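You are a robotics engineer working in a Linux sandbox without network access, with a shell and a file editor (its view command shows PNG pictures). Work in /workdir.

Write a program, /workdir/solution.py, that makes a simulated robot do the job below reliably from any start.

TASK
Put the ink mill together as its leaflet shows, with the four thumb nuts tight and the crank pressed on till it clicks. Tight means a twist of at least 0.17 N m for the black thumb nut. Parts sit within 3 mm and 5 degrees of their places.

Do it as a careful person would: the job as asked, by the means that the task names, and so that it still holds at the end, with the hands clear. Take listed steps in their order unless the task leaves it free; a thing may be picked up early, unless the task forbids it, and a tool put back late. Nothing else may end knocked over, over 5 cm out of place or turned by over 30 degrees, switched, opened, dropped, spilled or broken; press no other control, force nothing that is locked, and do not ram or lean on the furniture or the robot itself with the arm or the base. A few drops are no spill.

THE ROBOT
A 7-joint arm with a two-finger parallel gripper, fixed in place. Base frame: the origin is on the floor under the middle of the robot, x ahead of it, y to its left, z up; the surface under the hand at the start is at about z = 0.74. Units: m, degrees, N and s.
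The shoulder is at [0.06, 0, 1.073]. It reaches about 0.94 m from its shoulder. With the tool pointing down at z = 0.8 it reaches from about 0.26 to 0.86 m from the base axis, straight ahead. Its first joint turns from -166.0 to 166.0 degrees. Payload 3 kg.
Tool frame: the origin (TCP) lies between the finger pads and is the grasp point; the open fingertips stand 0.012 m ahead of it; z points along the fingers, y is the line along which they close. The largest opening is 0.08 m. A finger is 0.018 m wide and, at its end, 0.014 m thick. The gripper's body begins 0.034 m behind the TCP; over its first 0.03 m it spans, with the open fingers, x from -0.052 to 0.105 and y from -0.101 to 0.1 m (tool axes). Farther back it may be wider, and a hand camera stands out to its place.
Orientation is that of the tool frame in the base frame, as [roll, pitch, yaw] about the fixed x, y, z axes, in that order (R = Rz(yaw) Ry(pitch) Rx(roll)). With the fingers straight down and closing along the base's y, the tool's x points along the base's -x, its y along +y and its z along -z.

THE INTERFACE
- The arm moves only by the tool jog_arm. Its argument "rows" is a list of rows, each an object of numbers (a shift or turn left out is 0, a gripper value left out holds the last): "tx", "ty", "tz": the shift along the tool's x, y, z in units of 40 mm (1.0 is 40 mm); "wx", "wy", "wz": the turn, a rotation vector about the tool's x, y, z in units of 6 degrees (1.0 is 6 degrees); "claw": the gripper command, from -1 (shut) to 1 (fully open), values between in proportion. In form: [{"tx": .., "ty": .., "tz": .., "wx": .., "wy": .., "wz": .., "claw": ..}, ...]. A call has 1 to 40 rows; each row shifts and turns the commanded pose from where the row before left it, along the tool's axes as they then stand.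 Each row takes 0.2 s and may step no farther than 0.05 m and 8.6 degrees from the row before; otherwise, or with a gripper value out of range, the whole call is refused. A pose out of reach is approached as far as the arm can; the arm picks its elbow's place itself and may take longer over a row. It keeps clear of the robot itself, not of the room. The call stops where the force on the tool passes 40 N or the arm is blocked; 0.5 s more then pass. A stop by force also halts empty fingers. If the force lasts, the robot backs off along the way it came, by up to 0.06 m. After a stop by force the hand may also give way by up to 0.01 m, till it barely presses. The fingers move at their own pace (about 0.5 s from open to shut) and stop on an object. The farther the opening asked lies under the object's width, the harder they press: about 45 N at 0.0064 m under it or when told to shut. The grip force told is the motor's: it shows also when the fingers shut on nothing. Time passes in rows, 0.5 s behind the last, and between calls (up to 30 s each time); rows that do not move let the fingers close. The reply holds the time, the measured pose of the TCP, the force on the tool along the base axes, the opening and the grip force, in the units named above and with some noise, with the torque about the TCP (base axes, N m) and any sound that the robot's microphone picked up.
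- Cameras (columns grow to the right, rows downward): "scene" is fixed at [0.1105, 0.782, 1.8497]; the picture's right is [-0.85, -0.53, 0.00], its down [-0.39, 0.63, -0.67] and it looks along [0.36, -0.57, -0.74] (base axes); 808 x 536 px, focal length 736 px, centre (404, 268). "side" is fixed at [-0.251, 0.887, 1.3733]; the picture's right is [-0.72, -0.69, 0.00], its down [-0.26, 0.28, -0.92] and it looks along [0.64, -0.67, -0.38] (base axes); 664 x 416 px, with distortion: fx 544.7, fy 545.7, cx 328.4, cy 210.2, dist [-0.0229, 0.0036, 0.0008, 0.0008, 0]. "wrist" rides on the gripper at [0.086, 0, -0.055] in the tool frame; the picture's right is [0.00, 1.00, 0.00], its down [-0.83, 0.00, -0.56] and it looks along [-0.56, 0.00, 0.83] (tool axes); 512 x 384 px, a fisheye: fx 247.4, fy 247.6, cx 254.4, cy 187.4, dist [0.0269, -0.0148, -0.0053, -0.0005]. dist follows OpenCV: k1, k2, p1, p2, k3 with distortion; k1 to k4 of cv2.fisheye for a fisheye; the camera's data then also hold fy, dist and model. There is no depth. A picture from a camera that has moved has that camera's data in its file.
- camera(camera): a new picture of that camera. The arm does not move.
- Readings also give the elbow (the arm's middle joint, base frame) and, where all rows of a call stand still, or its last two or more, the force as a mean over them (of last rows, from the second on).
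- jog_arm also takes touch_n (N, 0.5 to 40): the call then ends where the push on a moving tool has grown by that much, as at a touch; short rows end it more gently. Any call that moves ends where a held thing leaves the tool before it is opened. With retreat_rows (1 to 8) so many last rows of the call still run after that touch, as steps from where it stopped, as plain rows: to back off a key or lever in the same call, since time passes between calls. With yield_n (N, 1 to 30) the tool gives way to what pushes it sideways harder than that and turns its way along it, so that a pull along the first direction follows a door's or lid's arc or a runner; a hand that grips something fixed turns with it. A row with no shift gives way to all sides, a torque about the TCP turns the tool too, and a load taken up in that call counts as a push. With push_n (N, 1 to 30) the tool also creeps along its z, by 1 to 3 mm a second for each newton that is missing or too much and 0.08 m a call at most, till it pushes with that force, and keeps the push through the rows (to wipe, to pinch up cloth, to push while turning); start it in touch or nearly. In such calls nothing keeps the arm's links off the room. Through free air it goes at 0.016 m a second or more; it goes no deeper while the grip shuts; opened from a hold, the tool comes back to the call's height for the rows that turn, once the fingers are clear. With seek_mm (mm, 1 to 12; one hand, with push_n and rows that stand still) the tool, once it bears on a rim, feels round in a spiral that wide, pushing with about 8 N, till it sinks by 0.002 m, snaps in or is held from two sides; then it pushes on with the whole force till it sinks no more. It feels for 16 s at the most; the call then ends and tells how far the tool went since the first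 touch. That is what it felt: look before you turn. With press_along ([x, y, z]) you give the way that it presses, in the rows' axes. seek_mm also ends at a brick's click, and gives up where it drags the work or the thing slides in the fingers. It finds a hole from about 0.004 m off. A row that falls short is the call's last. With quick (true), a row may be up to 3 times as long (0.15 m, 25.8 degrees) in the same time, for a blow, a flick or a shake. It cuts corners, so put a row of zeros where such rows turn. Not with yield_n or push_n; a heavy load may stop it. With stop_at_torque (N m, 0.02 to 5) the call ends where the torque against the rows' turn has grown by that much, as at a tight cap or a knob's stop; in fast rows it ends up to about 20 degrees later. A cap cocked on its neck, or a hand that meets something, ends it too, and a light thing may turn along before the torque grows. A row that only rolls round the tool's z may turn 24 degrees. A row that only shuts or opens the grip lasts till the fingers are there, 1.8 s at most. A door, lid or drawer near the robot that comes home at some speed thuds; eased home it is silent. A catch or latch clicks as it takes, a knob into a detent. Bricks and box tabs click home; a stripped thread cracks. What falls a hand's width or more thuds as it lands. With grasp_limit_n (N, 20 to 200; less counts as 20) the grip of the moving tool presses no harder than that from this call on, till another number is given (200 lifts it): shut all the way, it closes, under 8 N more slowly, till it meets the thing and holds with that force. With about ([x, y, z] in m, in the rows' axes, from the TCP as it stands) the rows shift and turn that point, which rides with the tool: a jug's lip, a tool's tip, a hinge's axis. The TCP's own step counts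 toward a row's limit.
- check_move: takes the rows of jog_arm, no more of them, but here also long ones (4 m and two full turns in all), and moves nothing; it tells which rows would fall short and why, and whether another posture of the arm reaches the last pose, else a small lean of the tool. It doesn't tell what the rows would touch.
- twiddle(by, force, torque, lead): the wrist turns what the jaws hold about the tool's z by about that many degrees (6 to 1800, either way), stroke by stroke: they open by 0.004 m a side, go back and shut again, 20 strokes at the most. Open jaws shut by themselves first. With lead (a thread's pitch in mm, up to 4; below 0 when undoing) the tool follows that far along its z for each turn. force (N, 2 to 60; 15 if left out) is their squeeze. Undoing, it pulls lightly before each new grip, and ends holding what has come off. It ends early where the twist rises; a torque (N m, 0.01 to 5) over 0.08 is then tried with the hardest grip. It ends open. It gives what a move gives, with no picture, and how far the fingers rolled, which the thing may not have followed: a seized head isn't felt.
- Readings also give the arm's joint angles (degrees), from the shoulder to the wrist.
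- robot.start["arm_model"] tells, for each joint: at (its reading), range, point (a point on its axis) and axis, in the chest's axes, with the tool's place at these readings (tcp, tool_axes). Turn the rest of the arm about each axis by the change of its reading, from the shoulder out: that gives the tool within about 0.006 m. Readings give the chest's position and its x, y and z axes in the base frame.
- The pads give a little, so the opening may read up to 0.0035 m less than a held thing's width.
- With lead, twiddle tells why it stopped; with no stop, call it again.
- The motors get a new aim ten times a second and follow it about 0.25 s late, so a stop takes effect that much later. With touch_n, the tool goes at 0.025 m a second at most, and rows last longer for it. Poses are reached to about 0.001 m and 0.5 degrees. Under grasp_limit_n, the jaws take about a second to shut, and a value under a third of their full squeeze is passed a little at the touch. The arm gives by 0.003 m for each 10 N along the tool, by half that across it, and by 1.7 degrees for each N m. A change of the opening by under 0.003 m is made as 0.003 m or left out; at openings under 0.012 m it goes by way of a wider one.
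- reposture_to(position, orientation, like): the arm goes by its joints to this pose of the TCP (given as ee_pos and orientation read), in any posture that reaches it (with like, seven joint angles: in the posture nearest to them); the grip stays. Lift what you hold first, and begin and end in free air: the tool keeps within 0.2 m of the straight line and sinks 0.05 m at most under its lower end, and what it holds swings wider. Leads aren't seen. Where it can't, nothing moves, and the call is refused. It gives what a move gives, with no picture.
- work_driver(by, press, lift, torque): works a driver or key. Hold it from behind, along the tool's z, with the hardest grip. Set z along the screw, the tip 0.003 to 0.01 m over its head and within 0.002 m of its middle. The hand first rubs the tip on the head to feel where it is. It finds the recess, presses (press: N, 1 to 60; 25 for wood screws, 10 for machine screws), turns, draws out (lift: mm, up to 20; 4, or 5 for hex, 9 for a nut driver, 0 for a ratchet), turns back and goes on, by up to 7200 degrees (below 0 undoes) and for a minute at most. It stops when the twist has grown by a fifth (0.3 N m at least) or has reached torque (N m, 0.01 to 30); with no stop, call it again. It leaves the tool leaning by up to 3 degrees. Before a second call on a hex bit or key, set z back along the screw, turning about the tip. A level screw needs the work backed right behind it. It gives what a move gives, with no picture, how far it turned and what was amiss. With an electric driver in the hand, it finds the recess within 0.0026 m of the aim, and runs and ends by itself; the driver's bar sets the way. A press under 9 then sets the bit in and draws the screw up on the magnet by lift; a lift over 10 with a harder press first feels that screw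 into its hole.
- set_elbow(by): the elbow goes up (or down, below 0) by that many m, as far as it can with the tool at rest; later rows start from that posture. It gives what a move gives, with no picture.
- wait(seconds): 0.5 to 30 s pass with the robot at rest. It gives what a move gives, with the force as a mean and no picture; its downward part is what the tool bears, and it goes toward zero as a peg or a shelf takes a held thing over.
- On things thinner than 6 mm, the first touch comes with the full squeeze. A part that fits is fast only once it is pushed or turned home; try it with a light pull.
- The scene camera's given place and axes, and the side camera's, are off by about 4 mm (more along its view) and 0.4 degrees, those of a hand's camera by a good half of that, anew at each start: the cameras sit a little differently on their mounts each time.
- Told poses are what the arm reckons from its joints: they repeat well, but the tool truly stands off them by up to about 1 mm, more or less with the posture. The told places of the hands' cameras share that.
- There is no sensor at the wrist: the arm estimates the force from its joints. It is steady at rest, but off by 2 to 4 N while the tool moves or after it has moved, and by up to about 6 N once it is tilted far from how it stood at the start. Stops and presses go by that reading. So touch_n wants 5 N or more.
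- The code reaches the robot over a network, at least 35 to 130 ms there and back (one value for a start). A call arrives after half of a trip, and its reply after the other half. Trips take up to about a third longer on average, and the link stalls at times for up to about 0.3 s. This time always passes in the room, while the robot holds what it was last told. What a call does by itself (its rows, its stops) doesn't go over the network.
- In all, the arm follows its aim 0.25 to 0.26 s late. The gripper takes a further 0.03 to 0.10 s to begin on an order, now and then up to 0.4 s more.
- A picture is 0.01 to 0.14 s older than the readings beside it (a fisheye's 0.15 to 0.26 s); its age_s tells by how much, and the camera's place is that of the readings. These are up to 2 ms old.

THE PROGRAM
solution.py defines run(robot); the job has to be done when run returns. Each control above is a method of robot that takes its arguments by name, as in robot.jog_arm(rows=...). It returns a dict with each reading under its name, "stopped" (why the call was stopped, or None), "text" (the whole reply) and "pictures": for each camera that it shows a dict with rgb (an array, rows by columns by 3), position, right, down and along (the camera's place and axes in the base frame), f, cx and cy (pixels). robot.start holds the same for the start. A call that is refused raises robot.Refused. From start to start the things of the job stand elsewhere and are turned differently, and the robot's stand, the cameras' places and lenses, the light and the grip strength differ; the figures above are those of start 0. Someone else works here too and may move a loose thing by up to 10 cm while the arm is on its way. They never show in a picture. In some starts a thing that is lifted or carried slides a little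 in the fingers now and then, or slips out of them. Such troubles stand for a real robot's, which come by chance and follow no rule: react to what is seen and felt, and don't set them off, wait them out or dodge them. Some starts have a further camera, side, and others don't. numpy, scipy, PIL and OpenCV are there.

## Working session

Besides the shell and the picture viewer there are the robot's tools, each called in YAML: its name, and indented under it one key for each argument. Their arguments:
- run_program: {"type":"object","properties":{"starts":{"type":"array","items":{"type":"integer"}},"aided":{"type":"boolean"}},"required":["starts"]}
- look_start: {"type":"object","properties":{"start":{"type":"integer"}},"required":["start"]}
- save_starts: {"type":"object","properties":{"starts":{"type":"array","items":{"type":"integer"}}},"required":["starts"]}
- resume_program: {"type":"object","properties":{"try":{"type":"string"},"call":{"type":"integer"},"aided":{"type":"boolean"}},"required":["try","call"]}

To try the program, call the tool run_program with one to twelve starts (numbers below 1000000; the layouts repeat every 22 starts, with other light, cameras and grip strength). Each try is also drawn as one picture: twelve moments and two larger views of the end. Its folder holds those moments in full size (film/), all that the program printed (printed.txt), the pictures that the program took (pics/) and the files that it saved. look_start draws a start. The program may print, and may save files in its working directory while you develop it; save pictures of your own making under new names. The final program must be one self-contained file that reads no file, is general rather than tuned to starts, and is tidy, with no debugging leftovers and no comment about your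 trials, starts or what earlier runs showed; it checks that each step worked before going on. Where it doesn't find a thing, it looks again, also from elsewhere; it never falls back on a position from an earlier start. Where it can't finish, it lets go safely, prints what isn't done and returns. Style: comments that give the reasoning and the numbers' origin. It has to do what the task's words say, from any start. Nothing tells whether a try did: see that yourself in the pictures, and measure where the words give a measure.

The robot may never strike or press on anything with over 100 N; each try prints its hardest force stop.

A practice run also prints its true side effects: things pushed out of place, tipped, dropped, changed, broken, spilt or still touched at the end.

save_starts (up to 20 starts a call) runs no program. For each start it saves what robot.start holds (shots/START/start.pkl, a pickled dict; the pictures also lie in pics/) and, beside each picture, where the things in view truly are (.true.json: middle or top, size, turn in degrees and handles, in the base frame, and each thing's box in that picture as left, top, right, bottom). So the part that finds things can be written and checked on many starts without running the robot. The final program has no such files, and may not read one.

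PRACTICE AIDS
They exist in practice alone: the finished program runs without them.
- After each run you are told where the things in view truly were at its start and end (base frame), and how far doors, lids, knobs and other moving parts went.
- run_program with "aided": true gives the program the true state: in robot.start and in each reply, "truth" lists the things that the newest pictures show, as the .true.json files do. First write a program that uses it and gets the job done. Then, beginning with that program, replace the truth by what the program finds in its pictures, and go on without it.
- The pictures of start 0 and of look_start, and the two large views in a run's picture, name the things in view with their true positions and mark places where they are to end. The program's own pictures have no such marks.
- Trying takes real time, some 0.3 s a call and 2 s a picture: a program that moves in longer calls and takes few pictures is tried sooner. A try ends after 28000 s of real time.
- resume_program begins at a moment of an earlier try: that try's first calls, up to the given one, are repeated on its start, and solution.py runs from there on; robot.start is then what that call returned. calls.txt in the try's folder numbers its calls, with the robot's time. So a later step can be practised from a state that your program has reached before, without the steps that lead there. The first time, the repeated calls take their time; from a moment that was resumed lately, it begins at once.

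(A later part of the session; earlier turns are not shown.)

```bash
cd /workdir/dev; cat p5_plan.py
```

```text
# ---------------------------------------------------------------- planning

RELEASE = 3 * MM  # how far each finger backs off a seated part
TALLEST = 0.135  # the finished mill (115 mm) and some air
HOVER = 0.055  # over a grip: the fingertips clear the part and the camera is near it
LINE_UP = 18  # mm before its narrow fit, where a part stops to be looked at: room for a slide

# Plans are weighed by cost. One point is 7 mm less room than the 10 mm that
# are wanted, or 10 degrees of skew, or 33 degrees of lean.
DETOUR = 5.0  # taking a part twice

# Manners of gripping: by how many degrees the line of closing is turned and
# tilted off the part's own, and by how many mm the hand stays back. The bolder
# ones are for the rim of the arm's reach, and are only tried above a cost.
SQUARE = [(0, 0, 0)]
SKEWED = [(0, 0, 7), (0, 0, 11), *sorted({
    (k * twist, j * tilt, 0) for j in SIDES for k in SIDES for twist, tilt in (
        (0, 8), (0, 16), (0, 24), (0, 32), (15, 0), (15, 12), (15, 24), (30, 0), (30, 12))})]
SHALLOW = [(twist, tilt, 7) for twist in range(-30, 31, 6) for tilt in range(-28, 29, 4)]
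MANNERS = ((SQUARE, 0), (SKEWED, 3.5), (SHALLOW, 2 * DETOUR))


@dataclasses.dataclass(eq=False)
class Part:
    kind: Kind
    T: np.ndarray
    mark: float = 1.0
    known: bool = True  # there is no doubt what it is and which way round it lies
    studied: bool = False  # it has been looked at from close by
    fitted: bool = False  # it is in the mill, or isn't to be moved at all
    jams: int = 0  # how often it wouldn't go in with its present grip
    detours: int = 0  # how often it was put down, upright, for a new grip
    failed: list = dataclasses.field(default_factory=list)  # grips that didn't work


@dataclasses.dataclass(eq=False)
class Seat:
    """A part's place in the mill's axes, and how it goes in."""
    kind: Kind
    at: tuple  # mm
    entry: float  # mm before that place, where the narrow fit begins
    turns: tuple = (pose(), turn(EZ, 180))  # the turns of the part that are all the same
    way: tuple = (0, 0, -1)
    short: float = 0.0  # mm before that place, where the fingers have to let go
    proud: float = 0.0  # mm before that place, from where it is screwed or clicked home
    tilt: float = 21.0  # the most that the tool may lean there

    def poses(self, frame):
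        return [frame @ pose(np.array(self.at) * MM) @ R for R in self.turns]

    def before(self, frame, mm):
        """The shift from the seat to so many mm before it."""
        return pose(-mm * MM * frame[:3, :3] @ self.way)


@dataclasses.dataclass
class Plan:
    part: Part
    cost: float
    grip: np.ndarray  # the tool's pose at the part
    width: float
    opening: float
    in_hand: np.ndarray  # the part's pose in the tool's axes, once the jaws have squared it
    goal: np.ndarray = None  # the part's pose when it is let go
    rest: np.ndarray = None  # where it then lies on the table; None if the goal is its seat


def leaflet_steps():
    """The seats in the order of the leaflet. The nuts are done up crosswise."""
    rolls = tuple(turn(EY, a) for a in range(-40, 41, 10))
    spins = tuple(turn(EZ, a) for a in range(0, 360, 30))
    return [
        Seat(DISH, (-PITCH, 0, BASE_TOP), 7, short=0.5),  # the fingers meet the ribs round it
        *[Seat(BLOCK, (x, k * WALL_Y, SLOT_FLOOR), WALL_TOP - SLOT_FLOOR)
          for k in SIDES for x in (PITCH, 0, -PITCH)],
        *[Seat(ROLLER, (x, 0, AXLE_Z), 14, rolls) for x in (PITCH, -PITCH)],
        Seat(DRIVE, (0, 0, AXLE_Z), 14, rolls),
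        Seat(BAR, (0, -WALL_Y, WALL_TOP), STUD_TOP - WALL_TOP),
        Seat(BAR, (0, WALL_Y, WALL_TOP), STUD_TOP - WALL_TOP, short=10.5),  # a finger meets the gears
        *[Seat(NUT, (j * STUD_X, k * WALL_Y, BAR_TOP), STUD_TOP - BAR_TOP, spins, proud=7, tilt=4)
          for j, k in ((-1, -1), (1, 1), (1, -1), (-1, 1))],
        Seat(HOPPER, (PITCH / 2, 0, BAR_TOP), 10),
        Seat(GUARD, (0, GUARD_Y, BASE_TOP), 20, (pose(),), short=10),  # a finger meets the bar
        Seat(CRANK, (0, -68, AXLE_Z), 15, (ON_END, inv(ON_END), pose()), way=(0, 1, 0), proud=7),
    ]


def cheapest(plans):
    return min(filter(None, plans), key=lambda plan: plan.cost, default=None)


def on_pads(kind, in_hand, depth, slope):
    """Whether both pads lie that deep on skin that slopes toward the hand by less than `slope`."""
    skin, normals = apply(in_hand, kind.skin), kind.normals @ in_hand[:3, :3].T
    facing = normals[(np.abs(skin[:, 0]) < 0.009) & (skin[:, 2] < FINGERTIP - depth)
                     & (normals[:, 2] > -slope), 1]
    return np.any(facing > 0.6) and np.any(facing < -0.6)


def releases(plan):
    """Ways to let a held part go over the table: the cost, its pose then, and its pose at rest.

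    Near the table the hand can't lean far. So a part that is being stood up
    may be let go a little early and a little high, to topple the rest of the way.
    """
    kind, y, hand = plan.part.kind, plan.grip[:3, 1], hand_shape(plan.opening).corners
    level = unit(y * (1, 1, 0))
    held = turn(cross(y, level), angle(y, level)) @ plan.grip @ plan.in_hand
    for low, below, above in kind.rests_about(held, level):
        rest = kind.on_table(turn(level, low) @ held)
        if min(below, above) < 4 or angle((rest @ inv(plan.in_hand))[:3, 2], -EZ) > 95:
            continue
        for early in range(-35, 36, 5):
            if -0.75 * below <= early <= 0.75 * above:
                goal = kind.on_table(about(apply(rest, kind.centre), turn(level, early)) @ rest)
                T = goal @ inv(plan.in_hand)
                lean, least = angle(T[:3, 2], -EZ), TABLE_Z + np.where(hand[:, 2] < 0, 5, 0.5) * MM
                drop = max(0, np.max(least - apply(T, hand)[:, 2]))
                if drop < 0.01 and lean < 61:
                    cost = 0.11 * kind.tilt(rest) + 0.004 * early ** 2 + 0.3 * drop / MM + 0.01 * lean
                    yield cost, raised(goal, drop), rest


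class Bench:
    """What is known to stand on the table, and the ways of the hand between it."""

    def __init__(self, frame, leaflet):
        self.frame, self.leaflet = Part(FRAME, frame, fitted=True), Part(LEAFLET, leaflet, fitted=True)
        self.parts = [self.frame, self.leaflet]
        # Cells of 1 cm that may hold something unknown, such as the neighbour's
        # things. A cell is struck out once the table has been seen through it.
        cells = np.mgrid[-0.7:0.7:0.01, -0.7:0.7:0.01, 0.008:0.13:0.01].reshape(3, -1).T
        cells = apply(frame, cells)
        self.cells = cells[np.linalg.norm(cells[:, :2] - SHOULDER[:2], axis=1) < 1.0]
        self.doubted = np.zeros(len(self.cells), bool)  # it was seen, and not clear
        self.excused = np.zeros(len(self.cells), bool)  # it was seen against a known thing

    def cover(self, but=None):
        return [(p.kind.shape, p.T) for p in self.parts if p is not but]

    def loose(self, kind=None, known=None):
        """The parts that aren't fitted yet, the likeliest first."""
        return sorted((p for p in self.parts if not p.fitted
                       and kind in (None, p.kind) and known in (None, p.known)), key=lambda p: -p.mark)

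    def carve(self, view):
        grid = view.grid(4)
        known = covered(view, view.on_level(grid.reshape(-1, 2), TABLE_Z), self.cover(), 5 * MM)
        known = cv2.resize(np.float32(known).reshape(grid.shape[:2]), tuple(view.size)) > 0
        clear = cv2.erode(np.uint8(colour_maps(view)["table"]), np.ones((2, 2), np.uint8)) > 0
        pixels = view.project(self.cells)
        seen = view.inside(pixels) & shows(view, "open", pixels)
        u, v = np.clip(np.rint(pixels).astype(int), 0, view.size - 1).T
        keep = ~(seen & clear[v, u] & ~known[v, u])
        self.cells, self.doubted = self.cells[keep], (self.doubted | seen)[keep]
        self.excused = (self.excused | seen & known[v, u])[keep]

    def room(self, T, opening, but=None):
        """How far the hand at T keeps from the table and from the known things."""
        hand, back = hand_shape(round(opening, 3)), inv(T)
        elbow, wrist = posture(T)[:2]
        low = apply(T, hand.corners)[:, 2] - TABLE_Z
        # The fingertips have to come near the table; the rest should keep off it.
        least = min(low[hand.corners[:, 2] < 0].min() - 3 * MM, wrist[2] - TABLE_Z - FOREARM_RADIUS)
        for part in self.parts:
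            middle = apply(part.T, part.kind.middle)
            if part is but or np.linalg.norm(middle - T[:3, 3]) > part.kind.radius + 0.35:
                continue
            points = apply(part.T, part.kind.points[::4 if part is self.leaflet else 1])
            points = points[points[:, 2] > TABLE_Z + low.min() - 0.015]
            if len(points):
                way = unit(elbow - wrist)
                off = points - wrist - np.outer(np.maximum((points - wrist) @ way, 0), way)
                away = min(-hand.depth(apply(back, points)).max(),
                           np.sqrt((off * off).sum(1).min()) - FOREARM_RADIUS)
                least = min(least, away - 5 * MM * (part is self.leaflet))  # its top is seen from afar only
        return least

    def cost(self, T, opening, but=None, least=1.5 * MM):
        """What speaks against having the hand at T; infinite where it can't be there."""
        if not within_reach(T) or (room := self.room(T, opening, but)) < least:
            return np.inf
        cells = self.cells[self.doubted & ~self.excused]
        cells = cells[np.abs(cells - T[:3, 3]).max(1) < 0.2]
        hits = np.sum(hand_shape(round(opening, 3)).depth(apply(inv(T), cells)) > -3 * MM)
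        return 0.15 * max(0, 10 - room / MM) + 0.7 * np.log1p(hits) + 0.5 * (not within_reach(T, -1))

    def grip(self, part, hold, T, back):
        """The grip on a hold with the tool turned as in T and drawn back by so many mm, or None."""
        kind, (at, axis, width) = part.kind, hold
        at, line, y = apply(part.T, at), part.T[:3, :3] @ axis, T[:3, 1]
        line = line * np.sign(line @ y)
        skew, level = angle(line, y), abs(y[2]) < 0.01
        squared = about(at, turn(cross(line, y), skew)) @ part.T
        # A leaning fingertip reaches lower with its corner, so the hand stays higher.
        higher = level * (FINGERTIP * (-T[2, 2] - 1) + 0.009 * abs(T[2, 0]))
        T = raised(pose(at, T[:3, :3]), higher) @ shift(z=-back * MM)
        if (not all(within_reach(raised(T, up)) for up in (0.01, HOVER))
                or any(alike(T, B, 0.015, 15) for B in part.failed)):
            return None
        skin = apply(inv(T) @ part.T, kind.skin)
        between = skin[(np.abs(skin[:, 0]) < 0.01) & (skin[:, 2] < FINGERTIP)
                       & (np.abs(skin[:, 1]) < width / 2 + 0.012), 1]
        needed = width if skew < 1 else 2 * np.abs(between).max(initial=width / 2)
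        for play in (7 * MM, 4 * MM, 2.5 * MM):
            opening = round(min(max(needed + 2 * play, 0.013), 0.08), 3)
            hand, depth = hand_shape(opening), min(3 * MM, width)
            low = apply(T, hand.corners[hand.corners[:, 2] > 0])[:, 2].min()
            grip = T @ shift(z=max(TABLE_Z + 2 * MM - low, 0) / T[2, 2])
            lying, in_hand = inv(grip) @ part.T, inv(grip) @ squared
            # A round thing that is held above its middle would be squeezed out.
            if not (on_pads(kind, lying, depth, 1) and on_pads(kind, in_hand, depth, 0.1)):
                continue
            # The dish's shape is solid, so a finger inside its thin wall isn't tested.
            if width > 3 * MM and hand.depth(apply(lying, kind.points)).max() > -MM:
                continue
            cost = self.cost(grip, opening, part) + 0.1 * (7 - play / MM)
            if cost < np.inf:
                if level and skew > 3 and any(overlap(kind, squared, *c, 0) for c in self.cover(part)):
                    return None
                cost += 0.03 * angle(T[:3, 2], -EZ) + 0.1 * skew + 0.2 * back
                return Plan(part, cost, grip, width, opening, in_hand)
        return None

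    def grips(self, part, manner):
        """The ways to take a part where it lies.

        The hand may always lean about the line of closing. With a skew that
        line is also turned or tilted, and the part gives way as the jaws shut.
        """
        found = []
        for rank, hold in enumerate(part.kind.holds):
            line = part.T[:3, :3] @ hold[1]
            if abs(line[2]) > 0.35:
                continue
            all_round = part.kind in (NUT, HOPPER) and not hold[0][:2].any() and abs(part.T[2, 2]) > 0.9
            for side, (twist, tilt, back), lean in itertools.product(SIDES, manner, range(-60, 61, 10)):
                if twist and all_round:
                    continue
                y = apply(turn(EZ, twist), unit(side * line * (1, 1, 0)))
                T = turn(y, lean) @ pose(R=np.array([cross(y, -EZ), y, -EZ]).T) @ turn(EX, tilt)
                if plan := self.grip(part, hold, T, back):
                    plan.cost += 0.3 * (rank > 0 and not all_round)
                    found.append(plan)
        return found

    def direct(self, seat, grips):
        """The best grip that also suits the seat, or None."""
        best, frame = None, self.frame.T
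        for plan, goal in itertools.product(grips, seat.poses(frame)):
            T = seat.before(frame, seat.short) @ goal @ inv(plan.in_hand)
            lean = angle(T[:3, 2], -EZ)
            cost = plan.cost + 0.06 * lean
            if lean > seat.tilt or plan.width < 0.01 or (best and cost >= best.cost):
                continue
            # A nut has to turn about the tool's axis, and the hand has most
            # room for that with its camera on the robot's side.
            if seat.kind is NUT and (np.hypot(*plan.in_hand[:2, 3]) > 2.5 * MM or abs(polar(T)[5]) > 31):
                continue
            if seat.kind is CRANK and np.linalg.norm(plan.in_hand[:3, 3]) > 0.03:
                continue  # only a hold on the hub pushes it straight
            cost += max(self.cost(seat.before(frame, mm) @ T, plan.width + 2 * RELEASE, plan.part, MM / 2)
                        for mm in (0, seat.entry + LINE_UP - seat.short))
            if cost < (best.cost if best else np.inf):
                best = dataclasses.replace(plan, cost=cost, goal=goal, rest=None)
        return best

    def free_spots(self, part):
        """Places on bare table at a handy distance, the roomiest first."""
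        bearing = heading(self.frame.T[:3, 3] - SHOULDER)
        spots = np.array([from_polar((r, bearing + a, TABLE_Z, 0, 0, 0))[:3, 3]
                          for r in np.arange(0.40, 0.73, 0.02) for a in range(-30, 31, 2)])
        taken = [apply(p.T, p.kind.points[::5]) for p in self.parts if p is not part]
        taken = np.concatenate([*taken, self.cells[self.cells[:, 2] < TABLE_Z + 0.01]])
        free = cKDTree(taken[:, :2]).query(spots[:, :2])[0] - part.kind.radius
        # The hand reaches 0.11 m sideways, from 4 cm up.
        roomy = cKDTree(taken[taken[:, 2] > TABLE_Z + 0.04, :2]).query(spots[:, :2])[0] - 0.08
        merit = (np.minimum(np.minimum(free, roomy), 0.05)
                 - 0.03 * np.linalg.norm(spots - part.T[:3, 3], axis=1))
        return [spots[k] for k in np.argsort(-merit) if free[k] > 0.01][:24:6]

    def aside(self, seat, grips):
        """The best way to put a part down on a free spot, upright or nearer to it; or None.

        If it can, it is left turned as in its seat, so that the next grip suits both.
        """
        if not grips:
            return None
        best, part = None, grips[0].part
        ways = sorted(((plan.cost + cost + DETOUR * (1 + part.detours), plan, goal, rest)
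                       for plan in grips for cost, goal, rest in releases(plan)), key=lambda w: w[0])
        wanted = [T[:3, :3] for T in seat.poses(self.frame.T)] if seat.kind is part.kind else []
        for (least, plan, goal, rest), spot, yaw in itertools.product(
                ways[:60], self.free_spots(part), range(0, 360, 30)):
            if best and least >= best.cost:
                break
            there = shift(*spot[:2]) @ turn(EZ, yaw) @ shift(*-apply(rest, part.kind.middle)[:2])
            goal, rest = there @ goal, there @ rest
            cost = least + 0.001 * min(yaw, 360 - yaw) + 0.25 * min(
                (3 - np.sum(R * rest[:3, :3]) for R in wanted), default=0)
            if not best or cost < best.cost:
                cost += self.cost(goal @ inv(plan.in_hand), plan.opening, part)
                if cost < (best.cost if best else np.inf):
                    best = dataclasses.replace(plan, cost=cost, goal=goal, rest=rest)
        return best

    def plan(self, parts, seat, near=None):
        """Takes one of the parts straight to the seat if that is handy, else to a better place first.

        Grips `near` the given one are preferred, so that the hand doesn't waver.
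        """
        best = None
        for manner, above in MANNERS:
            if best and best.cost < above:
                break
            grips = [self.grips(part, manner) for part in parts]
            for plan in itertools.chain(*grips):
                plan.cost += near is not None and not alike(plan.grip, near, 0.015, 12)
            fitting = [plan for plan in itertools.chain(*grips) if plan.part.kind is seat.kind]
            best = cheapest([best, self.direct(seat, sorted(fitting, key=lambda plan: plan.cost))])
            if not best or best.cost > DETOUR:
                best = cheapest([best, *(self.aside(seat, some) for some in grips)])
        return best

    def make_way(self, part, seat):
        """A plan to move a neighbour that keeps the hand from the part, or None."""
        plans = []
        for other in self.loose(known=True):
            apart = np.linalg.norm((other.T - part.T)[:2, 3]) - other.kind.radius - part.kind.radius
            if other is not part and apart < 0.08:
                self.parts.remove(other)
                freed = self.grips(part, SQUARE) or self.grips(part, SKEWED)
                self.parts.append(other)
                if freed:
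                    plans.append(self.plan([other], seat))
        return cheapest(plans)

    def overlooks(self, spin):
        """Free poses for views of the whole work area. From 0.21 m up they overlap by about half."""
        for x, y in ((0, 0), (0, 1), (-1, 1), (-1, 0), (-1, -1), (0, -1)):
            far, bearing = polar(self.frame.T @ shift(0.25 * x - 0.02, 0.27 * y) @ DOWN)[:2]
            for pull in (0, 0.05, 0.1, 0.15):
                T = from_polar((np.clip(far, 0.32, 0.77) - pull, bearing, TABLE_Z + 0.21, 0, 0, spin))
                if self.cost(T, 0.08, least=0.01) < np.inf:
                    yield T
                    break

    def viewpoints(self, part):
        """Free poses from which the camera sees a part close up: broadside, and then at a slant."""
        x, y, _ = apply(part.T, part.kind.middle)
        top = apply(part.T, part.kind.shape.corners)[:, 2].max()
        for turns in ((90, 270), (30, 150, 210, 330)):
            stops = []
            for a, up, pull in itertools.product(turns, (0.05, 0.09, 0.14), np.arange(0, 0.25, 0.04)):
                T = shift(x, y, top + up) @ turn(EZ, heading(part.T[:3, 0]) + a) @ shift(-0.035) @ DOWN
                T = from_polar(polar(T) - (pull, 0, 0, 0, 0, 0))
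                stops.append((self.cost(T, 0.08, least=0.01) + 20 * (up + pull), T))
            cost, T = min(stops, key=lambda stop: stop[0])
            if cost < np.inf:
                yield T

    def route(self, A, B, opening, held=None):
        """Rows from A to B: up, across in an arc round the robot, and down; or None.

        The way is drawn in toward the robot or raised till it has room. `held` is a plan.
        """
        load = apply(held.in_hand, held.part.kind.shape.corners) if held else np.zeros((1, 3))
        hang = max(FINGERTIP, *(np.max(T[2, 3] - apply(T, load)[:, 2]) for T in (A, B)))
        a, b, best = polar(A), polar(B), None
        tries = [(0, 0)] if alike(A, B, 0.03, 20) else []
        tries += [(TABLE_Z + TALLEST + hang + more, pull)
                  for more in (0, 0.06) for pull in (0, 0.06, 0.12, 0.2)]
        for height, pull in tries:
            stops, poses = [a, b], []
            if height:
                tops = [eased(np.r_[x[:2], max(height, min(a[2], b[2])), x[3:]]) for x in (a, b)]
                inner = [np.r_[max(x[0] - pull, min(x[0], 0.4)), x[1:]] for x in tops]
                stops = [a, tops[0], *inner, tops[1], b]
            for x, y in zip(stops, stops[1:]):
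                change = np.abs(y - x)
                far = np.linalg.norm([change[0], max(x[0], y[0]) * np.radians(change[1]), change[2]])
                turned = abs(y[1] + y[5] - x[1] - x[5]) + np.hypot(*change[3:5]) + 0.8 * change[1]
                n = int(np.ceil(max(far / 0.035, turned / 7.5) - 0.01))  # within a row's limits
                poses += [from_polar(x + (y - x) * (k + 1) / n) for k in range(n)]
            room = 0.012
            for T in poses[:-1]:
                if T[2, 3] > height - MM:
                    room = min(room, self.room(T, opening, held and held.part),
                               -LEAFLET.shape.depth(apply(inv(self.leaflet.T) @ T, load)).max(),
                               1 if within_reach(T, 1) else -1)
            if not best or room > best[0]:
                best = room, poses
            if room >= 0.012:
                break
        return [*best[1], B] if best[0] > 0 else None
```

```bash
cd /workdir/dev; cat p2_shapes.py; cat x_dev.py e1.py build.py lg.py rep.py
```

```text
# ---------------------------------------------------------------- the mill
# Measures are in mm, taken from close pictures of the parts. The mill's axes:
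# x from the dish to the back, y toward the gears, z up; the origin lies on the
# table amid the four studs. Each part is drawn turned as it sits in the mill.

WALL_Y, STUD_X, PITCH = 54, 66, 37  # the walls' middles, the studs, slot to slot
BASE_TOP, SLOT_FLOOR, WALL_TOP, STUD_TOP = 12, 46, 68, 89
AXLE_Z, BAR_HEIGHT, GUARD_Y = 61.7, 12, 78
BAR_TOP = WALL_TOP + BAR_HEIGHT
SIDES = (-1, 1)


def span(side, a, b):
    return sorted((side * a, side * b))


def frame_shape():
    s = Shape(2.0, "green")
    base, floor, top = BASE_TOP - 2, SLOT_FLOOR - 1, WALL_TOP - 1  # rounded edges look lower
    s.box((-81.5, 81.5), (-65.6, 91.3), (0, base))
    for k in SIDES:
        wall = span(k, WALL_Y - 3.9, WALL_Y + 3.9)
        s.box((-57.4, 57.4), wall, (base, floor))
        for j in SIDES:
            s.box(span(j, 9.4, PITCH - 9.4), wall, (floor, top))
            s.box(span(j, PITCH + 9.4, 57.4), wall, (floor, top))
            s.box(span(j, 57.4, 74.6), span(k, WALL_Y - 6.7, WALL_Y + 6.7), (base, top))
    s.colour = None
    for k in SIDES:
        s.rod((k * STUD_X, GUARD_Y, base), (k * STUD_X, GUARD_Y, 30.5), 2, rims=(1,))
        for j in SIDES:
            s.rod((j * STUD_X, k * WALL_Y, top), (j * STUD_X, k * WALL_Y, STUD_TOP - 1), 2.9)
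            s.arc((j * 75, k * 30, 11.2), EX, EY, 3.8)  # the heads of the screws in the base
    return s.done()


def dish_shape():
    s = Shape(1.5, "blue")
    for x, y, r, z in ((26.8, 39.8, 8, 15.5), (24.7, 37.7, 6, 15.5), (26, 39, 7, 0.8)):
        for j in SIDES:
            s.line((j * x, r - y, z), (j * x, y - r, z))
            s.line((r - x, j * y, z), (x - r, j * y, z))
            for k in SIDES:
                s.arc((j * (x - r), k * (y - r), z), j * EX, k * EY, r, 0, 90)
    s.hull([(j * (x - a), k * (y - b), z) for j in SIDES for k in SIDES
            for x, y, z in ((26.8, 39.8, 15.5), (25.9, 38.8, 0)) for a, b in ((0, 8), (2.4, 2.4), (8, 0))])
    return s.done()


def block_shape():
    s = Shape(1.0, "brass")
    s.box((-6.5, 6.5), (-7.4, 7.4), (0, 10.7), edges=False)
    for j in SIDES:
        s.box(span(j, 6.5, 8.7), (-7.4, 7.4), (1.4, 22))  # the lower edges are chamfered
        s.line((-6.5, j * 7.4, 0), (6.5, j * 7.4, 0))
        s.arc((0, j * 7.4, 16.3), EX, EZ, 5.3, 180, 360)
        for k in SIDES:
            s.box(span(j, 8.7, 12.9), span(k, 4.4, 7.4), (0.9, 22))
    return s.done()


def roller_shape(drive):
    s = Shape(1.5, "dull" if drive else "white")
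    s.rod((0, -27.5, 0), (0, 27.5, 0), 18.2)
    s.colour = "brown"
    s.rod((0, 72.2, 0), (0, 80.2, 0), 18.4)
    s.colour = None
    s.rod((0, -68, 0), (0, 72.2, 0), 4.9, rims=(0,))
    for k in SIDES:
        s.rod((0, k * 42.1, 0), (0, k * 44.6, 0), 8)
    if drive:
        s.rod((0, -83, 0), (0, -68, 0), 3.8, rims=(0,))
    return s.done()


def bar_shape():
    s = Shape(1.5, "shiny")
    s.box((-75, 75), (-7, 7), (0, BAR_HEIGHT + 0.2))
    s.colour = None
    for k in SIDES:
        s.arc((k * STUD_X, 0, BAR_HEIGHT + 0.2), EX, EY, 3.45)
        s.rod((k * PITCH / 2, 0, BAR_HEIGHT), (k * PITCH / 2, 0, 22), 2.3, rims=(0,))
    return s.done()


def nut_shape():
    s = Shape(1.0, "black")
    s.rod((0, 0, 6), (0, 0, 16), 11.7)
    s.arc((0, 0, 16), EX, EY, 3.3)
    s.colour = "brass"
    s.rod((0, 0, 0), (0, 0, 6), 6, rims=(0,))
    return s.done()


def hopper_shape():
    s = Shape(1.5, "copper")
    s.box((-13, 13), (-61, 61), (0, 2.8))
    s.rod((0, 0, 2.8), (0, 0, 20), 9.5, 21, rims=())
    s.rod((0, 0, 20), (0, 0, 36), 21, rims=())
    s.arc((0, 0, 36), EX, EY, 20.2)
    for k in SIDES:
        s.arc((0, k * WALL_Y, 2.8), EX, EY, 2.9)
    return s.done()


def guard_shape():
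    s = Shape(2.0, "red")
    s.box((-59.5, 59.5), (-7.9, 7.9), (71.5, 75))
    s.box((-59.5, 59.5), (5.2, 7.9), (24.3, 71.5))
    for k in SIDES:
        s.box(span(k, 59.5, 72.9), (-7.9, 7.9), (0, 75))
    return s.done()


def crank_shape():
    """The origin is the mouth of the bore."""
    s = Shape(1.0, "brown")
    s.rod((0, -5.5, -39.6), (0, -34.6, -39.6), 6.2, 7.7, rims=())
    s.rod((0, -34.6, -39.6), (0, -39.6, -39.6), 7.7, 5.5, rims=(1,))
    s.colour = "steel"
    s.rod((0, 0, 0), (0, -18.8, 0), 8.9)
    s.arc((0, 0, 0), EX, EZ, 4.5)
    s.box((-6.5, 6.5), (-5.5, 0), (-46.2, -7.5))
    return s.done()


def leaflet_shape():
    """An A3 card that leans back by 30 degrees; the origin is the middle of its foot."""
    s = Shape(8.0, "white")
    face = [(0, -210, 4), (0, 210, 4), (150, 210, 267), (150, -210, 267)]
    s.hull(face + [(x, k * 210, 0) for x in (0, 170) for k in SIDES])
    for i in range(4):
        s.line(face[i], face[i - 1])
    return s.done()


@functools.lru_cache(maxsize=None)
def hand_shape(opening, whole=True):
    """The hand in the tool's axes, or only as much of it as its own camera sees.

    The measures are the task's, filled in from the fixed cameras' pictures.
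    """
    s, pad = Shape(), opening / MM / 2
    for k in SIDES:
        s.box((-9, 9), span(k, pad, pad + 14.5), (-7, 12), edges=False)
        s.hull([(j * x, k * (pad + y), z) for j in SIDES for x, y, z in (
            (9, 5, -7), (9, 14.5, -7), (10.5, 26, -23), (10.5, 26, -36), (10.5, 8, -36))])
    s.hull([(j * x, k * y, z) for j in SIDES for k in SIDES
            for x, y, z in ((19, 103, -35), (22, 103, -100), (32 if whole else 22, 15, -100))])
    if whole:
        s.box((-53, -20), (-18, 18), (-82, -42), edges=False)
        s.hull([(x, k * 17, z) for k in SIDES  # the camera on its bracket
                for x, z in ((20, -85), (20, -98), (90, -82), (110, -63), (95, -43), (74, -58))])
        s.box((-46, 46), (-100, 100), (-145, -100), edges=False)
        s.rod((0, 0, -145), (0, 0, -300), 58, rims=())
    return s.done()


import pickle,time,os,sys
np.set_printoptions(precision=2,suppress=True,linewidth=170)
_S=dict(calls=0,pic=0,f=None)
def _w(s):
    if _S['f'] is None: _S['f']=open('log.txt','w')
    _S['f'].write(s+'\n'); _S['f'].flush()
def _fmt(a):
    if isinstance(a,np.ndarray) and a.shape==(6,) and abs(a).max()<3.2: return '['+' '.join(f'{x:.1f}' for x in a[:3]*1000)+' | '+' '.join(f'{x:.1f}' for x in np.degrees(a[3:]))+']'
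    if isinstance(a,np.ndarray): return '['+' '.join(f'{x:.3g}' for x in a.ravel())+']'
    if isinstance(a,(float,np.floating)): return f'{a:.3g}'
    if isinstance(a,(tuple,list)): return '('+' '.join(map(_fmt,a))+')'
    return str(a)
def note(*a): _w('# '+' '.join(map(_fmt,a)))
def sketch(tag,v,items,cover=()):
    sc=2; im=np.clip(cv2.resize(v.rgb,None,fx=sc,fy=sc,interpolation=cv2.INTER_CUBIC)*1.3,0,255).astype(np.uint8)
    for k,(sh,T) in enumerate(items):
        e=Edges(v,sh,T,2,[*v.cover,*cover,*items[:k]])
        if not len(e.points): continue
        for p,m,s in zip((v.project(apply(T,e.points))+0.5)*sc-0.5,e.misses(T),e.strength):
            cv2.circle(im,(int(p[0]*16),int(p[1]*16)),8,(0,255,255) if abs(m)<1 and s>6 else (255,0,0),-1,cv2.LINE_AA,4)
    name=f"s{_S['calls']:03d}{tag}"
    cv2.imwrite(name+'.jpg',im[...,::-1]); _w('# picture '+name)
class Logged:
    def __init__(s,r): s.r=r; s.start=r.start; s.Refused=r.Refused
    def __getattr__(s,n):
        def f(**k):
            rep=getattr(s.r,n)(**k); _S['calls']+=1
            kk={a:(len(b) if a=='rows' else b) for a,b in k.items()}
            if n=='camera':
                _w(f"{_S['calls']} camera"); pickle.dump(rep['pictures'][k['camera']],open(f"c{_S['calls']:03d}.pkl",'wb'))
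            elif 'ee_pos' in rep:
                extra=[l for l in rep['text'].split('\n') if l.split(':')[0] not in ('t','ee_pos','orientation','contact_force','wrist_torque','width','finger_force','joint angles','elbow','chest position','chest axes',"joints allow a turn about the tool's z of")]
                _w(f"{_S['calls']} {n} {_fmt(list(kk.items()))} t={rep['t']} p={rep['ee_pos']} F={rep['contact_force']} M={rep['wrist_torque']} w={rep['width']} g={rep['finger_force']} e={np.linalg.norm(rep['elbow']-posture(pose(rep['ee_pos'],Rotation.from_euler('xyz',rep['orientation'],degrees=True).as_matrix()))[0]):.2f} q={[round(x) for x in rep['joint angles']]} {' / '.join(extra)}")
            else: _w(f"{_S['calls']} {n} {rep['text']}")
            return rep
        return f
_K={k.name:k for k in [*WANTED,FRAME,LEAFLET]}
class _P(pickle.Pickler):
    def persistent_id(s,o): return o.name if isinstance(o,Kind) else None
class _U(pickle.Unpickler):
    def persistent_load(s,n): return _K[n]
def store(job,n):
    b=job.bench; note('======== step',n,'call',_S['calls'],'cpu',time.process_time())
    d={k:v for k,v in vars(job).items() if k not in('robot','arm','bench','seats','hold','held')}
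    bb={k:v for k,v in vars(b).items() if k not in('parts','frame','leaflet')}
    _P(open(f'state{n}.pkl','wb')).dump((n,_S['calls'],d,bb,[vars(p) for p in b.parts]))
def load_state(job,path):
    n,calls,d,bb,parts=_U(open(path,'rb')).load()
    vars(job).update(d); job.bench=b=Bench.__new__(Bench); vars(b).update(bb); b.parts=[Part(**p) for p in parts]; b.frame=b.parts[0]; b.leaflet=b.parts[1]; job.hold=None; job.tint=d.get('tint')
    return n,calls
def restore(job,steps):
    if job.robot.start['t']<0.5 or not RESUME: return False
    n,_S['calls']=load_state(job,RESUME)
    del steps[:n]
    return True
def experiment(job,steps): return False

def screw(self, place):
    arm, nut, opening = self.arm, self.hold.part, self.hold.width + 2 * RELEASE
    light = self.hold_width - 2 * MM
    turned=0
    def over(spin, left):
        T = raised(place, NUT.holds[0][0][2] + (max(left, 0) / 360 + 0.5) * LEAD)
        return from_polar((*polar(T @ DOWN)[:3], 0, 0, spin))
    def regrip(spin,g):
        arm.grip(opening)
        arm.roll(polar(arm.T)[5] - spin+0.01)
        arm.move(over(spin, THREAD - turned - (spin - last) / 2), 0.005)
        arm.grip(g)
    def report(tag,n=1):
        tw=[arm.twist]
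        for _ in range(n):
            arm.read(self.robot.jog_arm(rows=[{}])); tw.append(arm.twist)
        rep=self.robot.camera(camera='wrist')
        th=rep['truth']; th=th['things'] if isinstance(th,dict) else th
        t=[t for t in th if 'nut' in t['name'] and np.linalg.norm(np.array(t['centre'])[:2]-place[:2,3])<0.01]
        note('EXP',tag,round(turned),'%.1f'%heading(arm.T[:3,0]),[ (x['yaw'],x['centre'][2]) for x in t],np.mean(tw[1:]),[round(x,2) for x in tw],arm.width)
    def roll(a,step):
        nonlocal turned
        spin=polar(arm.T)[5]; arm.roll(a,step); turned+=spin-polar(arm.T)[5]
    first,last=170,-90
    while turned<2100:
        roll(min(polar(arm.T)[5]-last,2105-turned),20)
        report('stroke'); regrip(first,light)
    arm.grip(opening); report('open')
    arm.grip(0); report('shut')
    for _ in range(36):
        roll(4,20); report('step')
    for a,step in ((24,8),(60,4),(60,20),(144,24),(144,24),(120,8)):
        regrip(first,0); report('regrip'); roll(a,step); report(f'fast{a}/{step}')
    regrip(40,0); report('regrip')
    arm.read(self.robot.twiddle(by=90,torque=0.3,force=40)); report('twiddle')
    raise SystemExit
Job.screw=screw
def experiment(job,steps):
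    restore(job,steps)
    t=[t['centre'] for t in job.robot.camera(camera='scene')['truth'] if 'nut' in t['name']][-1]
    for p in job.bench.loose(NUT):
        if np.linalg.norm(p.T[:2,3]-t[:2])>0.02: p.known=False; p.studied=True
    try: job.fill(steps[0])
    except SystemExit: pass
    return True
import sys,re
parts=['p1_geom.py','p2_shapes.py','p3_find.py','p4_arm.py','p5_plan.py','p6_job.py']
s=''.join(open('/workdir/dev/'+f).read() for f in parts)
if sys.argv[1:]==['final']:
    s=''.join(l[4:].replace('  #UNDENT','') if '#UNDENT' in l else l for l in s.splitlines(True) if not l.rstrip().endswith('#DEV'))
else:
    extra=[open(a).read() for a in sys.argv[1:] if a.endswith('.py')]; sys.argv=[a for a in sys.argv if a==sys.argv[0] or not a.endswith('.py')]
    resume=f'/workdir/runs/{sys.argv[1]}/state{sys.argv[2]}.pkl' if sys.argv[1:] else None
    s+=open('/workdir/dev/x_dev.py').read()+f'RESUME={resume!r}\n'+''.join(extra)
    if resume or extra: s=s.replace('View(robot.start["pictures"]["wrist"]).told','(View(robot.start["pictures"]["wrist"]).told if "wrist" in robot.start["pictures"] else pose())')
    if resume:
        ns={}; exec(s,ns); print('resume at call',ns['_U'](open(resume,'rb')).load()[1])
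open('/workdir/solution.py','w').write(s); compile(s,'solution.py','exec')
import sys,glob,re
d=glob.glob(f'/workdir/runs/{sys.argv[1]}')[0]; a,b=int(sys.argv[2]),int(sys.argv[3]); c=0
for l in open(d+'/log.txt'):
    if l[0].isdigit(): c=int(l.split()[0])
    if a<=c<=b and not l.startswith('# picture') and not l.endswith('camera\n'):
        l=re.sub(r'jog_arm |stops so far: \d+, the hardest at \d+ N|mean force: \[.*?\]|; the commanded pose.*| t=[\d.]+| e=[\d.]+'+('' if 'q' in sys.argv else r'| q=\[.*?\]'),'',l.rstrip())
        if '#' not in sys.argv or l[0]=='#': print(l.replace(', ',' ').replace('the force on the tool changed by as much as was asked','touch')[:230])
import sys,glob,re
for d in sorted(glob.glob(f'/workdir/runs/{sys.argv[1]}*'),key=lambda d:int(d.split('start')[1])):
    n='-'; o=[]; last=''; call=0; st=''
    for l in open(d+'/log.txt'):
        l=l.strip()
        if l[0].isdigit():
            call=l.split()[0]; last=l
            x=l.split('] ',4)[-1] if 'q=[' not in l else l.split('q=[')[1].split(']',1)[1]
            x=re.sub(r'stops so far: \d+, the hardest at \d+ N|mean force: \[.*?\]|the tool went since the first touch: \[.*?\]|; the commanded pose.*','',x).strip(' /')
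            if 'camera' in l or 'set_elbow' in l or not x or 'changed by as much as was asked' in x and 'sound' not in x or 'torque grew' in x and 'sound' not in x or x.startswith('stopped in row 5: it sank') and 'sound' not in x: continue
            o.append(f'{n}/{call}: {x[:150]}')
        elif '====' in l: n=l.split()[3]
        elif re.search('TROUBLE|MISS|gone|SLID|PROUD|not tight|clicks|pulled',l) or l.startswith('# found') and n!='-' and float(re.search(r' ([\d.]+) \[',l)[1])>0.33: o.append(f'{n}/{call} {l[2:130]}')
        elif l.startswith('# take') and (float(l.split('skew')[1].split()[0])>1 or float(l.split()[2])>4) : o.append(f'{n}/{call} {l[2:130]}')
        elif l.startswith('# studied') and not ('guard' in l and float(l.split()[3])>0.6): o.append(f'{n}/{call} {l[2:130]}')
        elif l.startswith('# in hand') and float(l.split()[4])<0.6: o.append(f'{n}/{call} {l[2:130]}')
        elif l.startswith('# seated') and float(l.split()[2])<0.6 : o.append(f'{n}/{call} {l[2:130]}')
        elif l.startswith('# calibrated'): st+=' cal'+l.split()[-1]
        elif l.startswith('# tight'): st+=' nut%.0f'%float(l.split()[2])
    t=re.search(r't=([\d.]+)',last)
    print('==',d.split('/')[-1],'step',n,'calls',call,'t',t and t[1],st,open(d+'/printed.txt').read()[-300:].strip())
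    if len(sys.argv)>2: o=[x for x in o if x.split('/')[0]!='-' and int(x.split('/')[0])>=int(sys.argv[2])]
    if 1:
        for x in o[:14]: print('  ',x)
        if len(o)>14: print('   ...',len(o))
```

```bash
cd /workdir/dev; python lg.py 015_start28 430 480 | cut -c1-220; ls ../runs/015_start28 | grep -E '^s4[3-7]' | tr '\n' ' '
```

```text
430 ((rows 13)) p=[0.7332 -0.1738 0.8368] F=[0.2 -0.5 0.0] M=[0.12 -0.06 -0.29] w=0.0288 g=0.0
431 ((rows 2)) p=[0.7322 -0.1742 0.8356] F=[-0.1 -1.3 0.2] M=[0.2 -0.14 -0.25] w=0.0288 g=0.1
432 ((rows 1)) p=[0.7322 -0.1742 0.8356] F=[-0.1 -1.3 0.3] M=[0.18 -0.14 -0.25] w=0.0235 g=17.2 
433 ((rows 13) (stop_at_torque 0.3)) p=[0.7327 -0.1752 0.8352] F=[3.9 -1.7 1.0] M=[0.05 0.12 -0.11] w=0.0235 g=16.9
# stroke 170 -90 1.92e+03 True -0.111 0.0235
434 ((rows 1)) p=[0.7327 -0.1752 0.8353] F=[0.0 0.0 0.6] M=[0.03 0.12 -0.08] w=0.0295 g=0.0 
435 ((rows 14)) p=[0.7326 -0.1742 0.8361] F=[-0.4 -0.9 0.8] M=[0.14 -0.01 -0.11] w=0.0295 g=0.0
436 ((rows 2)) p=[0.7334 -0.1742 0.8351] F=[0.3 -2.1 -0.3] M=[0.24 0.03 -0.11] w=0.0295 g=0.1
437 ((rows 1)) p=[0.7332 -0.1746 0.8352] F=[2.7 -4.4 -0.1] M=[0.31 0.07 -0.09] w=0.0233 g=21.1 
438 ((rows 33) (stop_at_torque 0.3)) p=[0.7332 -0.1744 0.8349] F=[-2.1 0.5 0.1] M=[0.05 0.11 -0.06] w=0.0229 g=18.5
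# stroke 170 -90 2.18e+03 True -0.06 0.0229
439 ((rows 1)) p=[0.7327 -0.1736 0.8348] F=[-0.9 -0.4 0.6] M=[0.11 0.01 -0.17] w=0.0299 g=0.1 
440 ((rows 3)) p=[0.7329 -0.1735 0.8356] F=[-0.6 -1.6 0.1] M=[0.2 -0.11 -0.19] w=0.0299 g=0.0
441 ((rows 2)) p=[0.7328 -0.1738 0.8346] F=[-1.0 -1.4 0.4] M=[0.18 -0.15 -0.16] w=0.0299 g=0.0
442 ((rows 1)) p=[0.7329 -0.1742 0.8345] F=[-0.6 -1.1 0.8] M=[0.13 -0.2 -0.08] w=0.0231 g=16.8 
443 ((rows 1)) p=[0.7329 -0.1742 0.8345] F=[-1.5 -0.4 1.9] M=[0.18 0.07 -0.13] w=0.0227 g=40.8 
444 ((rows 1)) p=[0.7329 -0.1742 0.8345] F=[-0.7 -1.3 0.4] M=[0.12 0.03 -0.03] w=0.0227 g=40.7
445 ((rows 1)) p=[0.7329 -0.1741 0.8345] F=[-3.0 -1.7 1.0] M=[0.19 -0.36 0.03] w=0.0227 g=40.7
446 ((rows 1)) p=[0.7329 -0.1741 0.8345] F=[0.1 -1.2 -0.7] M=[0.08 -0.12 0.28] w=0.0227 g=40.8
447 ((rows 1)) p=[0.733 -0.1741 0.8345] F=[-0.7 -2.0 0.0] M=[0.13 0.02 0.21] w=0.0227 g=41.2
# tight 2.18e+03 -0.17 0.0423 [0 0.14 0.201 0.45 0.38]
448 ((rows 1)) p=[0.7321 -0.1744 0.8345] F=[-1.3 -0.5 0.4] M=[0.07 -0.16 -0.19] w=0.0297 g=0.1 
449 ((rows 6)) p=[0.7321 -0.1747 0.8794] F=[0.8 -1.1 0.4] M=[0.12 0.07 -0.16] w=0.0297 g=0.1
# frame 0.834 [0.3 -0.0 -0.2 | 0.0 -0.0 0.1]
# seated 0.932 0.523 (0.983 1) [-0.7 -0.4 0.5 | 0.9 -1.4 -0.0]
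# ======== step 15 call 450 cpu 77.8
451 ((rows 31)) p=[0.6266 0.3478 0.8098] F=[-0.3 -0.1 0.7] M=[0.11 0.04 -0.11] w=0.0367 g=0.0
# close look thumb nut 0.807 [1.4 0.9 0.0 | -0.0 0.0 0.0]
# take 2.8 True 0.0234 0.037 [0.665 31.6 0.755 0 -0 58.4] skew 1.87e-18 [9.7e-10 1.3e-10 14.5]
453 ((rows 2)) p=[0.6262 0.3488 0.7999] F=[-2.2 -0.8 0.5] M=[0.18 -0.31 -0.09] w=0.0367 g=0.1
454 ((rows 10) (touch_n 6)) p=[0.626 0.3489 0.7882] F=[-1.0 -0.1 1.6] M=[0.02 0.0 -0.2] w=0.0367 g=0.1 stopped in row 4: touch
# gripped 0.0367 [-0.3 0.3 -33.7 | 0.2 0.1 0.1]
455 ((rows 1)) p=[0.626 0.349 0.7883] F=[-1.1 -0.1 1.6] M=[0.01 -0.02 -0.19] w=0.0367 g=0.0 
456 ((rows 3)) p=[0.6268 0.3484 0.8095] F=[-1.1 -0.1 -0.3] M=[0.0 -0.14 -0.19] w=0.0367 g=0.1
# TROUBLE the fingers don't get hold of it
457 ((rows 12)) p=[0.6262 0.3489 0.8096] F=[0.4 -0.5 0.1] M=[0.06 0.08 -0.12] w=0.0367 g=0.1
# close look thumb nut 0.875 [1.0 -0.3 0.0 | -0.0 -0.0 0.0]
# take 3.37 True 0.0234 0.037 [0.666 31.5 0.755 0 -0 88.5] skew 8.53e-07 [2.79e-09 -2.16e-07 14.5]
459 ((rows 2)) p=[0.6266 0.3481 0.7993] F=[-1.5 -0.2 0.5] M=[0.02 -0.19 -0.06] w=0.0367 g=0.0
460 ((rows 9) (touch_n 6)) p=[0.6285 0.3482 0.7989] F=[-0.5 -1.3 2.4] M=[0.12 -0.17 -0.04] w=0.0367 g=0.0 stopped in row 3: touch
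# gripped 0.0367 [0.6 -1.0 -44.4 | 0.1 -0.2 -0.1]
461 ((rows 1)) p=[0.6271 0.3486 0.7992] F=[0.2 -0.8 1.9] M=[0.08 -0.09 -0.05] w=0.0367 g=0.1 
462 ((rows 2)) p=[0.6277 0.3482 0.8083] F=[-0.1 -0.8 -0.6] M=[0.11 0.03 -0.09] w=0.0367 g=0.0
# TROUBLE the fingers don't get hold of it
463 ((rows 32)) p=[0.6281 0.3481 0.8098] F=[-1.5 -1.2 0.8] M=[0.14 -0.12 -0.25] w=0.0367 g=0.1
# close look thumb nut 0.968 [-1.8 3.2 -0.0 | -0.0 -0.0 -0.0]
# take 3.62 True 0.0234 0.037 [0.666 31.9 0.755 0 -0 -91.8] skew 8.53e-07 [-4.51e-09 2.16e-07 14.5]
465 ((rows 2)) p=[0.6252 0.3512 0.7994] F=[-0.1 -1.7 0.3] M=[0.19 -0.03 -0.21] w=0.0367 g=0.0
466 ((rows 9) (touch_n 6)) p=[0.626 0.3512 0.7982] F=[-1.4 -1.9 1.2] M=[0.24 -0.1 -0.13] w=0.0367 g=0.1 stopped in row 3: touch
# gripped 0.0367 [-0.5 0.3 -43.7 | -0.6 -0.1 0.2]
467 ((rows 1)) p=[0.6247 0.3518 0.7985] F=[-0.6 -1.7 0.9] M=[0.22 0.02 -0.16] w=0.0367 g=0.1 
468 ((rows 2)) p=[0.6258 0.3512 0.8087] F=[-0.1 -0.8 -0.5] M=[0.07 0.11 -0.17] w=0.0367 g=0.0
# TROUBLE the fingers don't get hold of it
469 ((rows 24)) p=[0.6257 0.3507 0.8101] F=[-1.4 -1.4 -0.8] M=[0.23 -0.17 -0.16] w=0.0367 g=0.1
# close look thumb nut 0.819 [-0.2 -3.0 -0.0 | -0.0 0.0 -0.0]
# take 3.13 True 0.0234 0.037 [0.664 31.6 0.755 0 -0 28.4] skew 4.52e-17 [3.89e-09 -4.12e-09 14.5]
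471 ((rows 2)) p=[0.6258 0.3489 0.7997] F=[-1.3 -1.0 0.3] M=[0.09 -0.2 0.0] w=0.0367 g=0.0
472 ((rows 10) (touch_n 6)) p=[0.6262 0.3492 0.7985] F=[-0.8 0.0 0.3] M=[-0.05 -0.08 -0.05] w=0.0367 g=0.0 stopped in row 2: touch
# gripped 0.0367 [-1.1 -0.4 -44.0 | -0.4 -0.2 0.2]
473 ((rows 1)) p=[0.6261 0.3493 0.7986] F=[-0.9 0.0 0.2] M=[-0.06 -0.1 -0.05] w=0.0367 g=0.0 
474 ((rows 2)) p=[0.6248 0.3476 0.8094] F=[-0.7 0.0 0.2] M=[0.07 -0.01 -0.21] w=0.0367 g=0.0
# TROUBLE the fingers don't get hold of it
475 ((rows 13)) p=[0.6228 0.3489 0.8167] F=[-0.1 -1.3 -0.3] M=[0.15 0.07 -0.21] w=0.0308 g=0.0
# close look thumb nut 0.802 [0.5 -0.6 0.0 | -0.0 0.0 0.0]
# take 3.8 True 0.0234 0.031 [0.662 31.7 0.762 -8.39 -13.6 58.4] skew 16 [6.44e-09 1.11e-13 22.1]
477 ((rows 2)) p=[0.6237 0.3473 0.8065] F=[-0.1 -0.1 0.3] M=[0.02 0.06 -0.31] w=0.0308 g=0.1
478 ((rows 9) (touch_n 6)) p=[0.6248 0.3482 0.7903] F=[-0.8 -0.9 0.9] M=[0.21 -0.06 -0.07] w=0.0308 g=0.0 stopped in row 6: touch
# gripped 0.0308 [-0.3 -8.8 -27.1 | 0.0 -0.7 0.2]
479 ((rows 1)) p=[0.6246 0.3484 0.7907] F=[-0.6 -0.9 1.3] M=[0.14 -0.05 -0.05] w=0.0308 g=0.0 
480 ((rows 3)) p=[0.6233 0.3475 0.8166] F=[-0.4 -1.2 -0.5] M=[0.23 0.03 -0.12] w=0.0308 g=0.1
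# TROUBLE the fingers don't get hold of it
s450in.jpg s452near.jpg s458near.jpg s464near.jpg s470near.jpg s476near.jpg 
```

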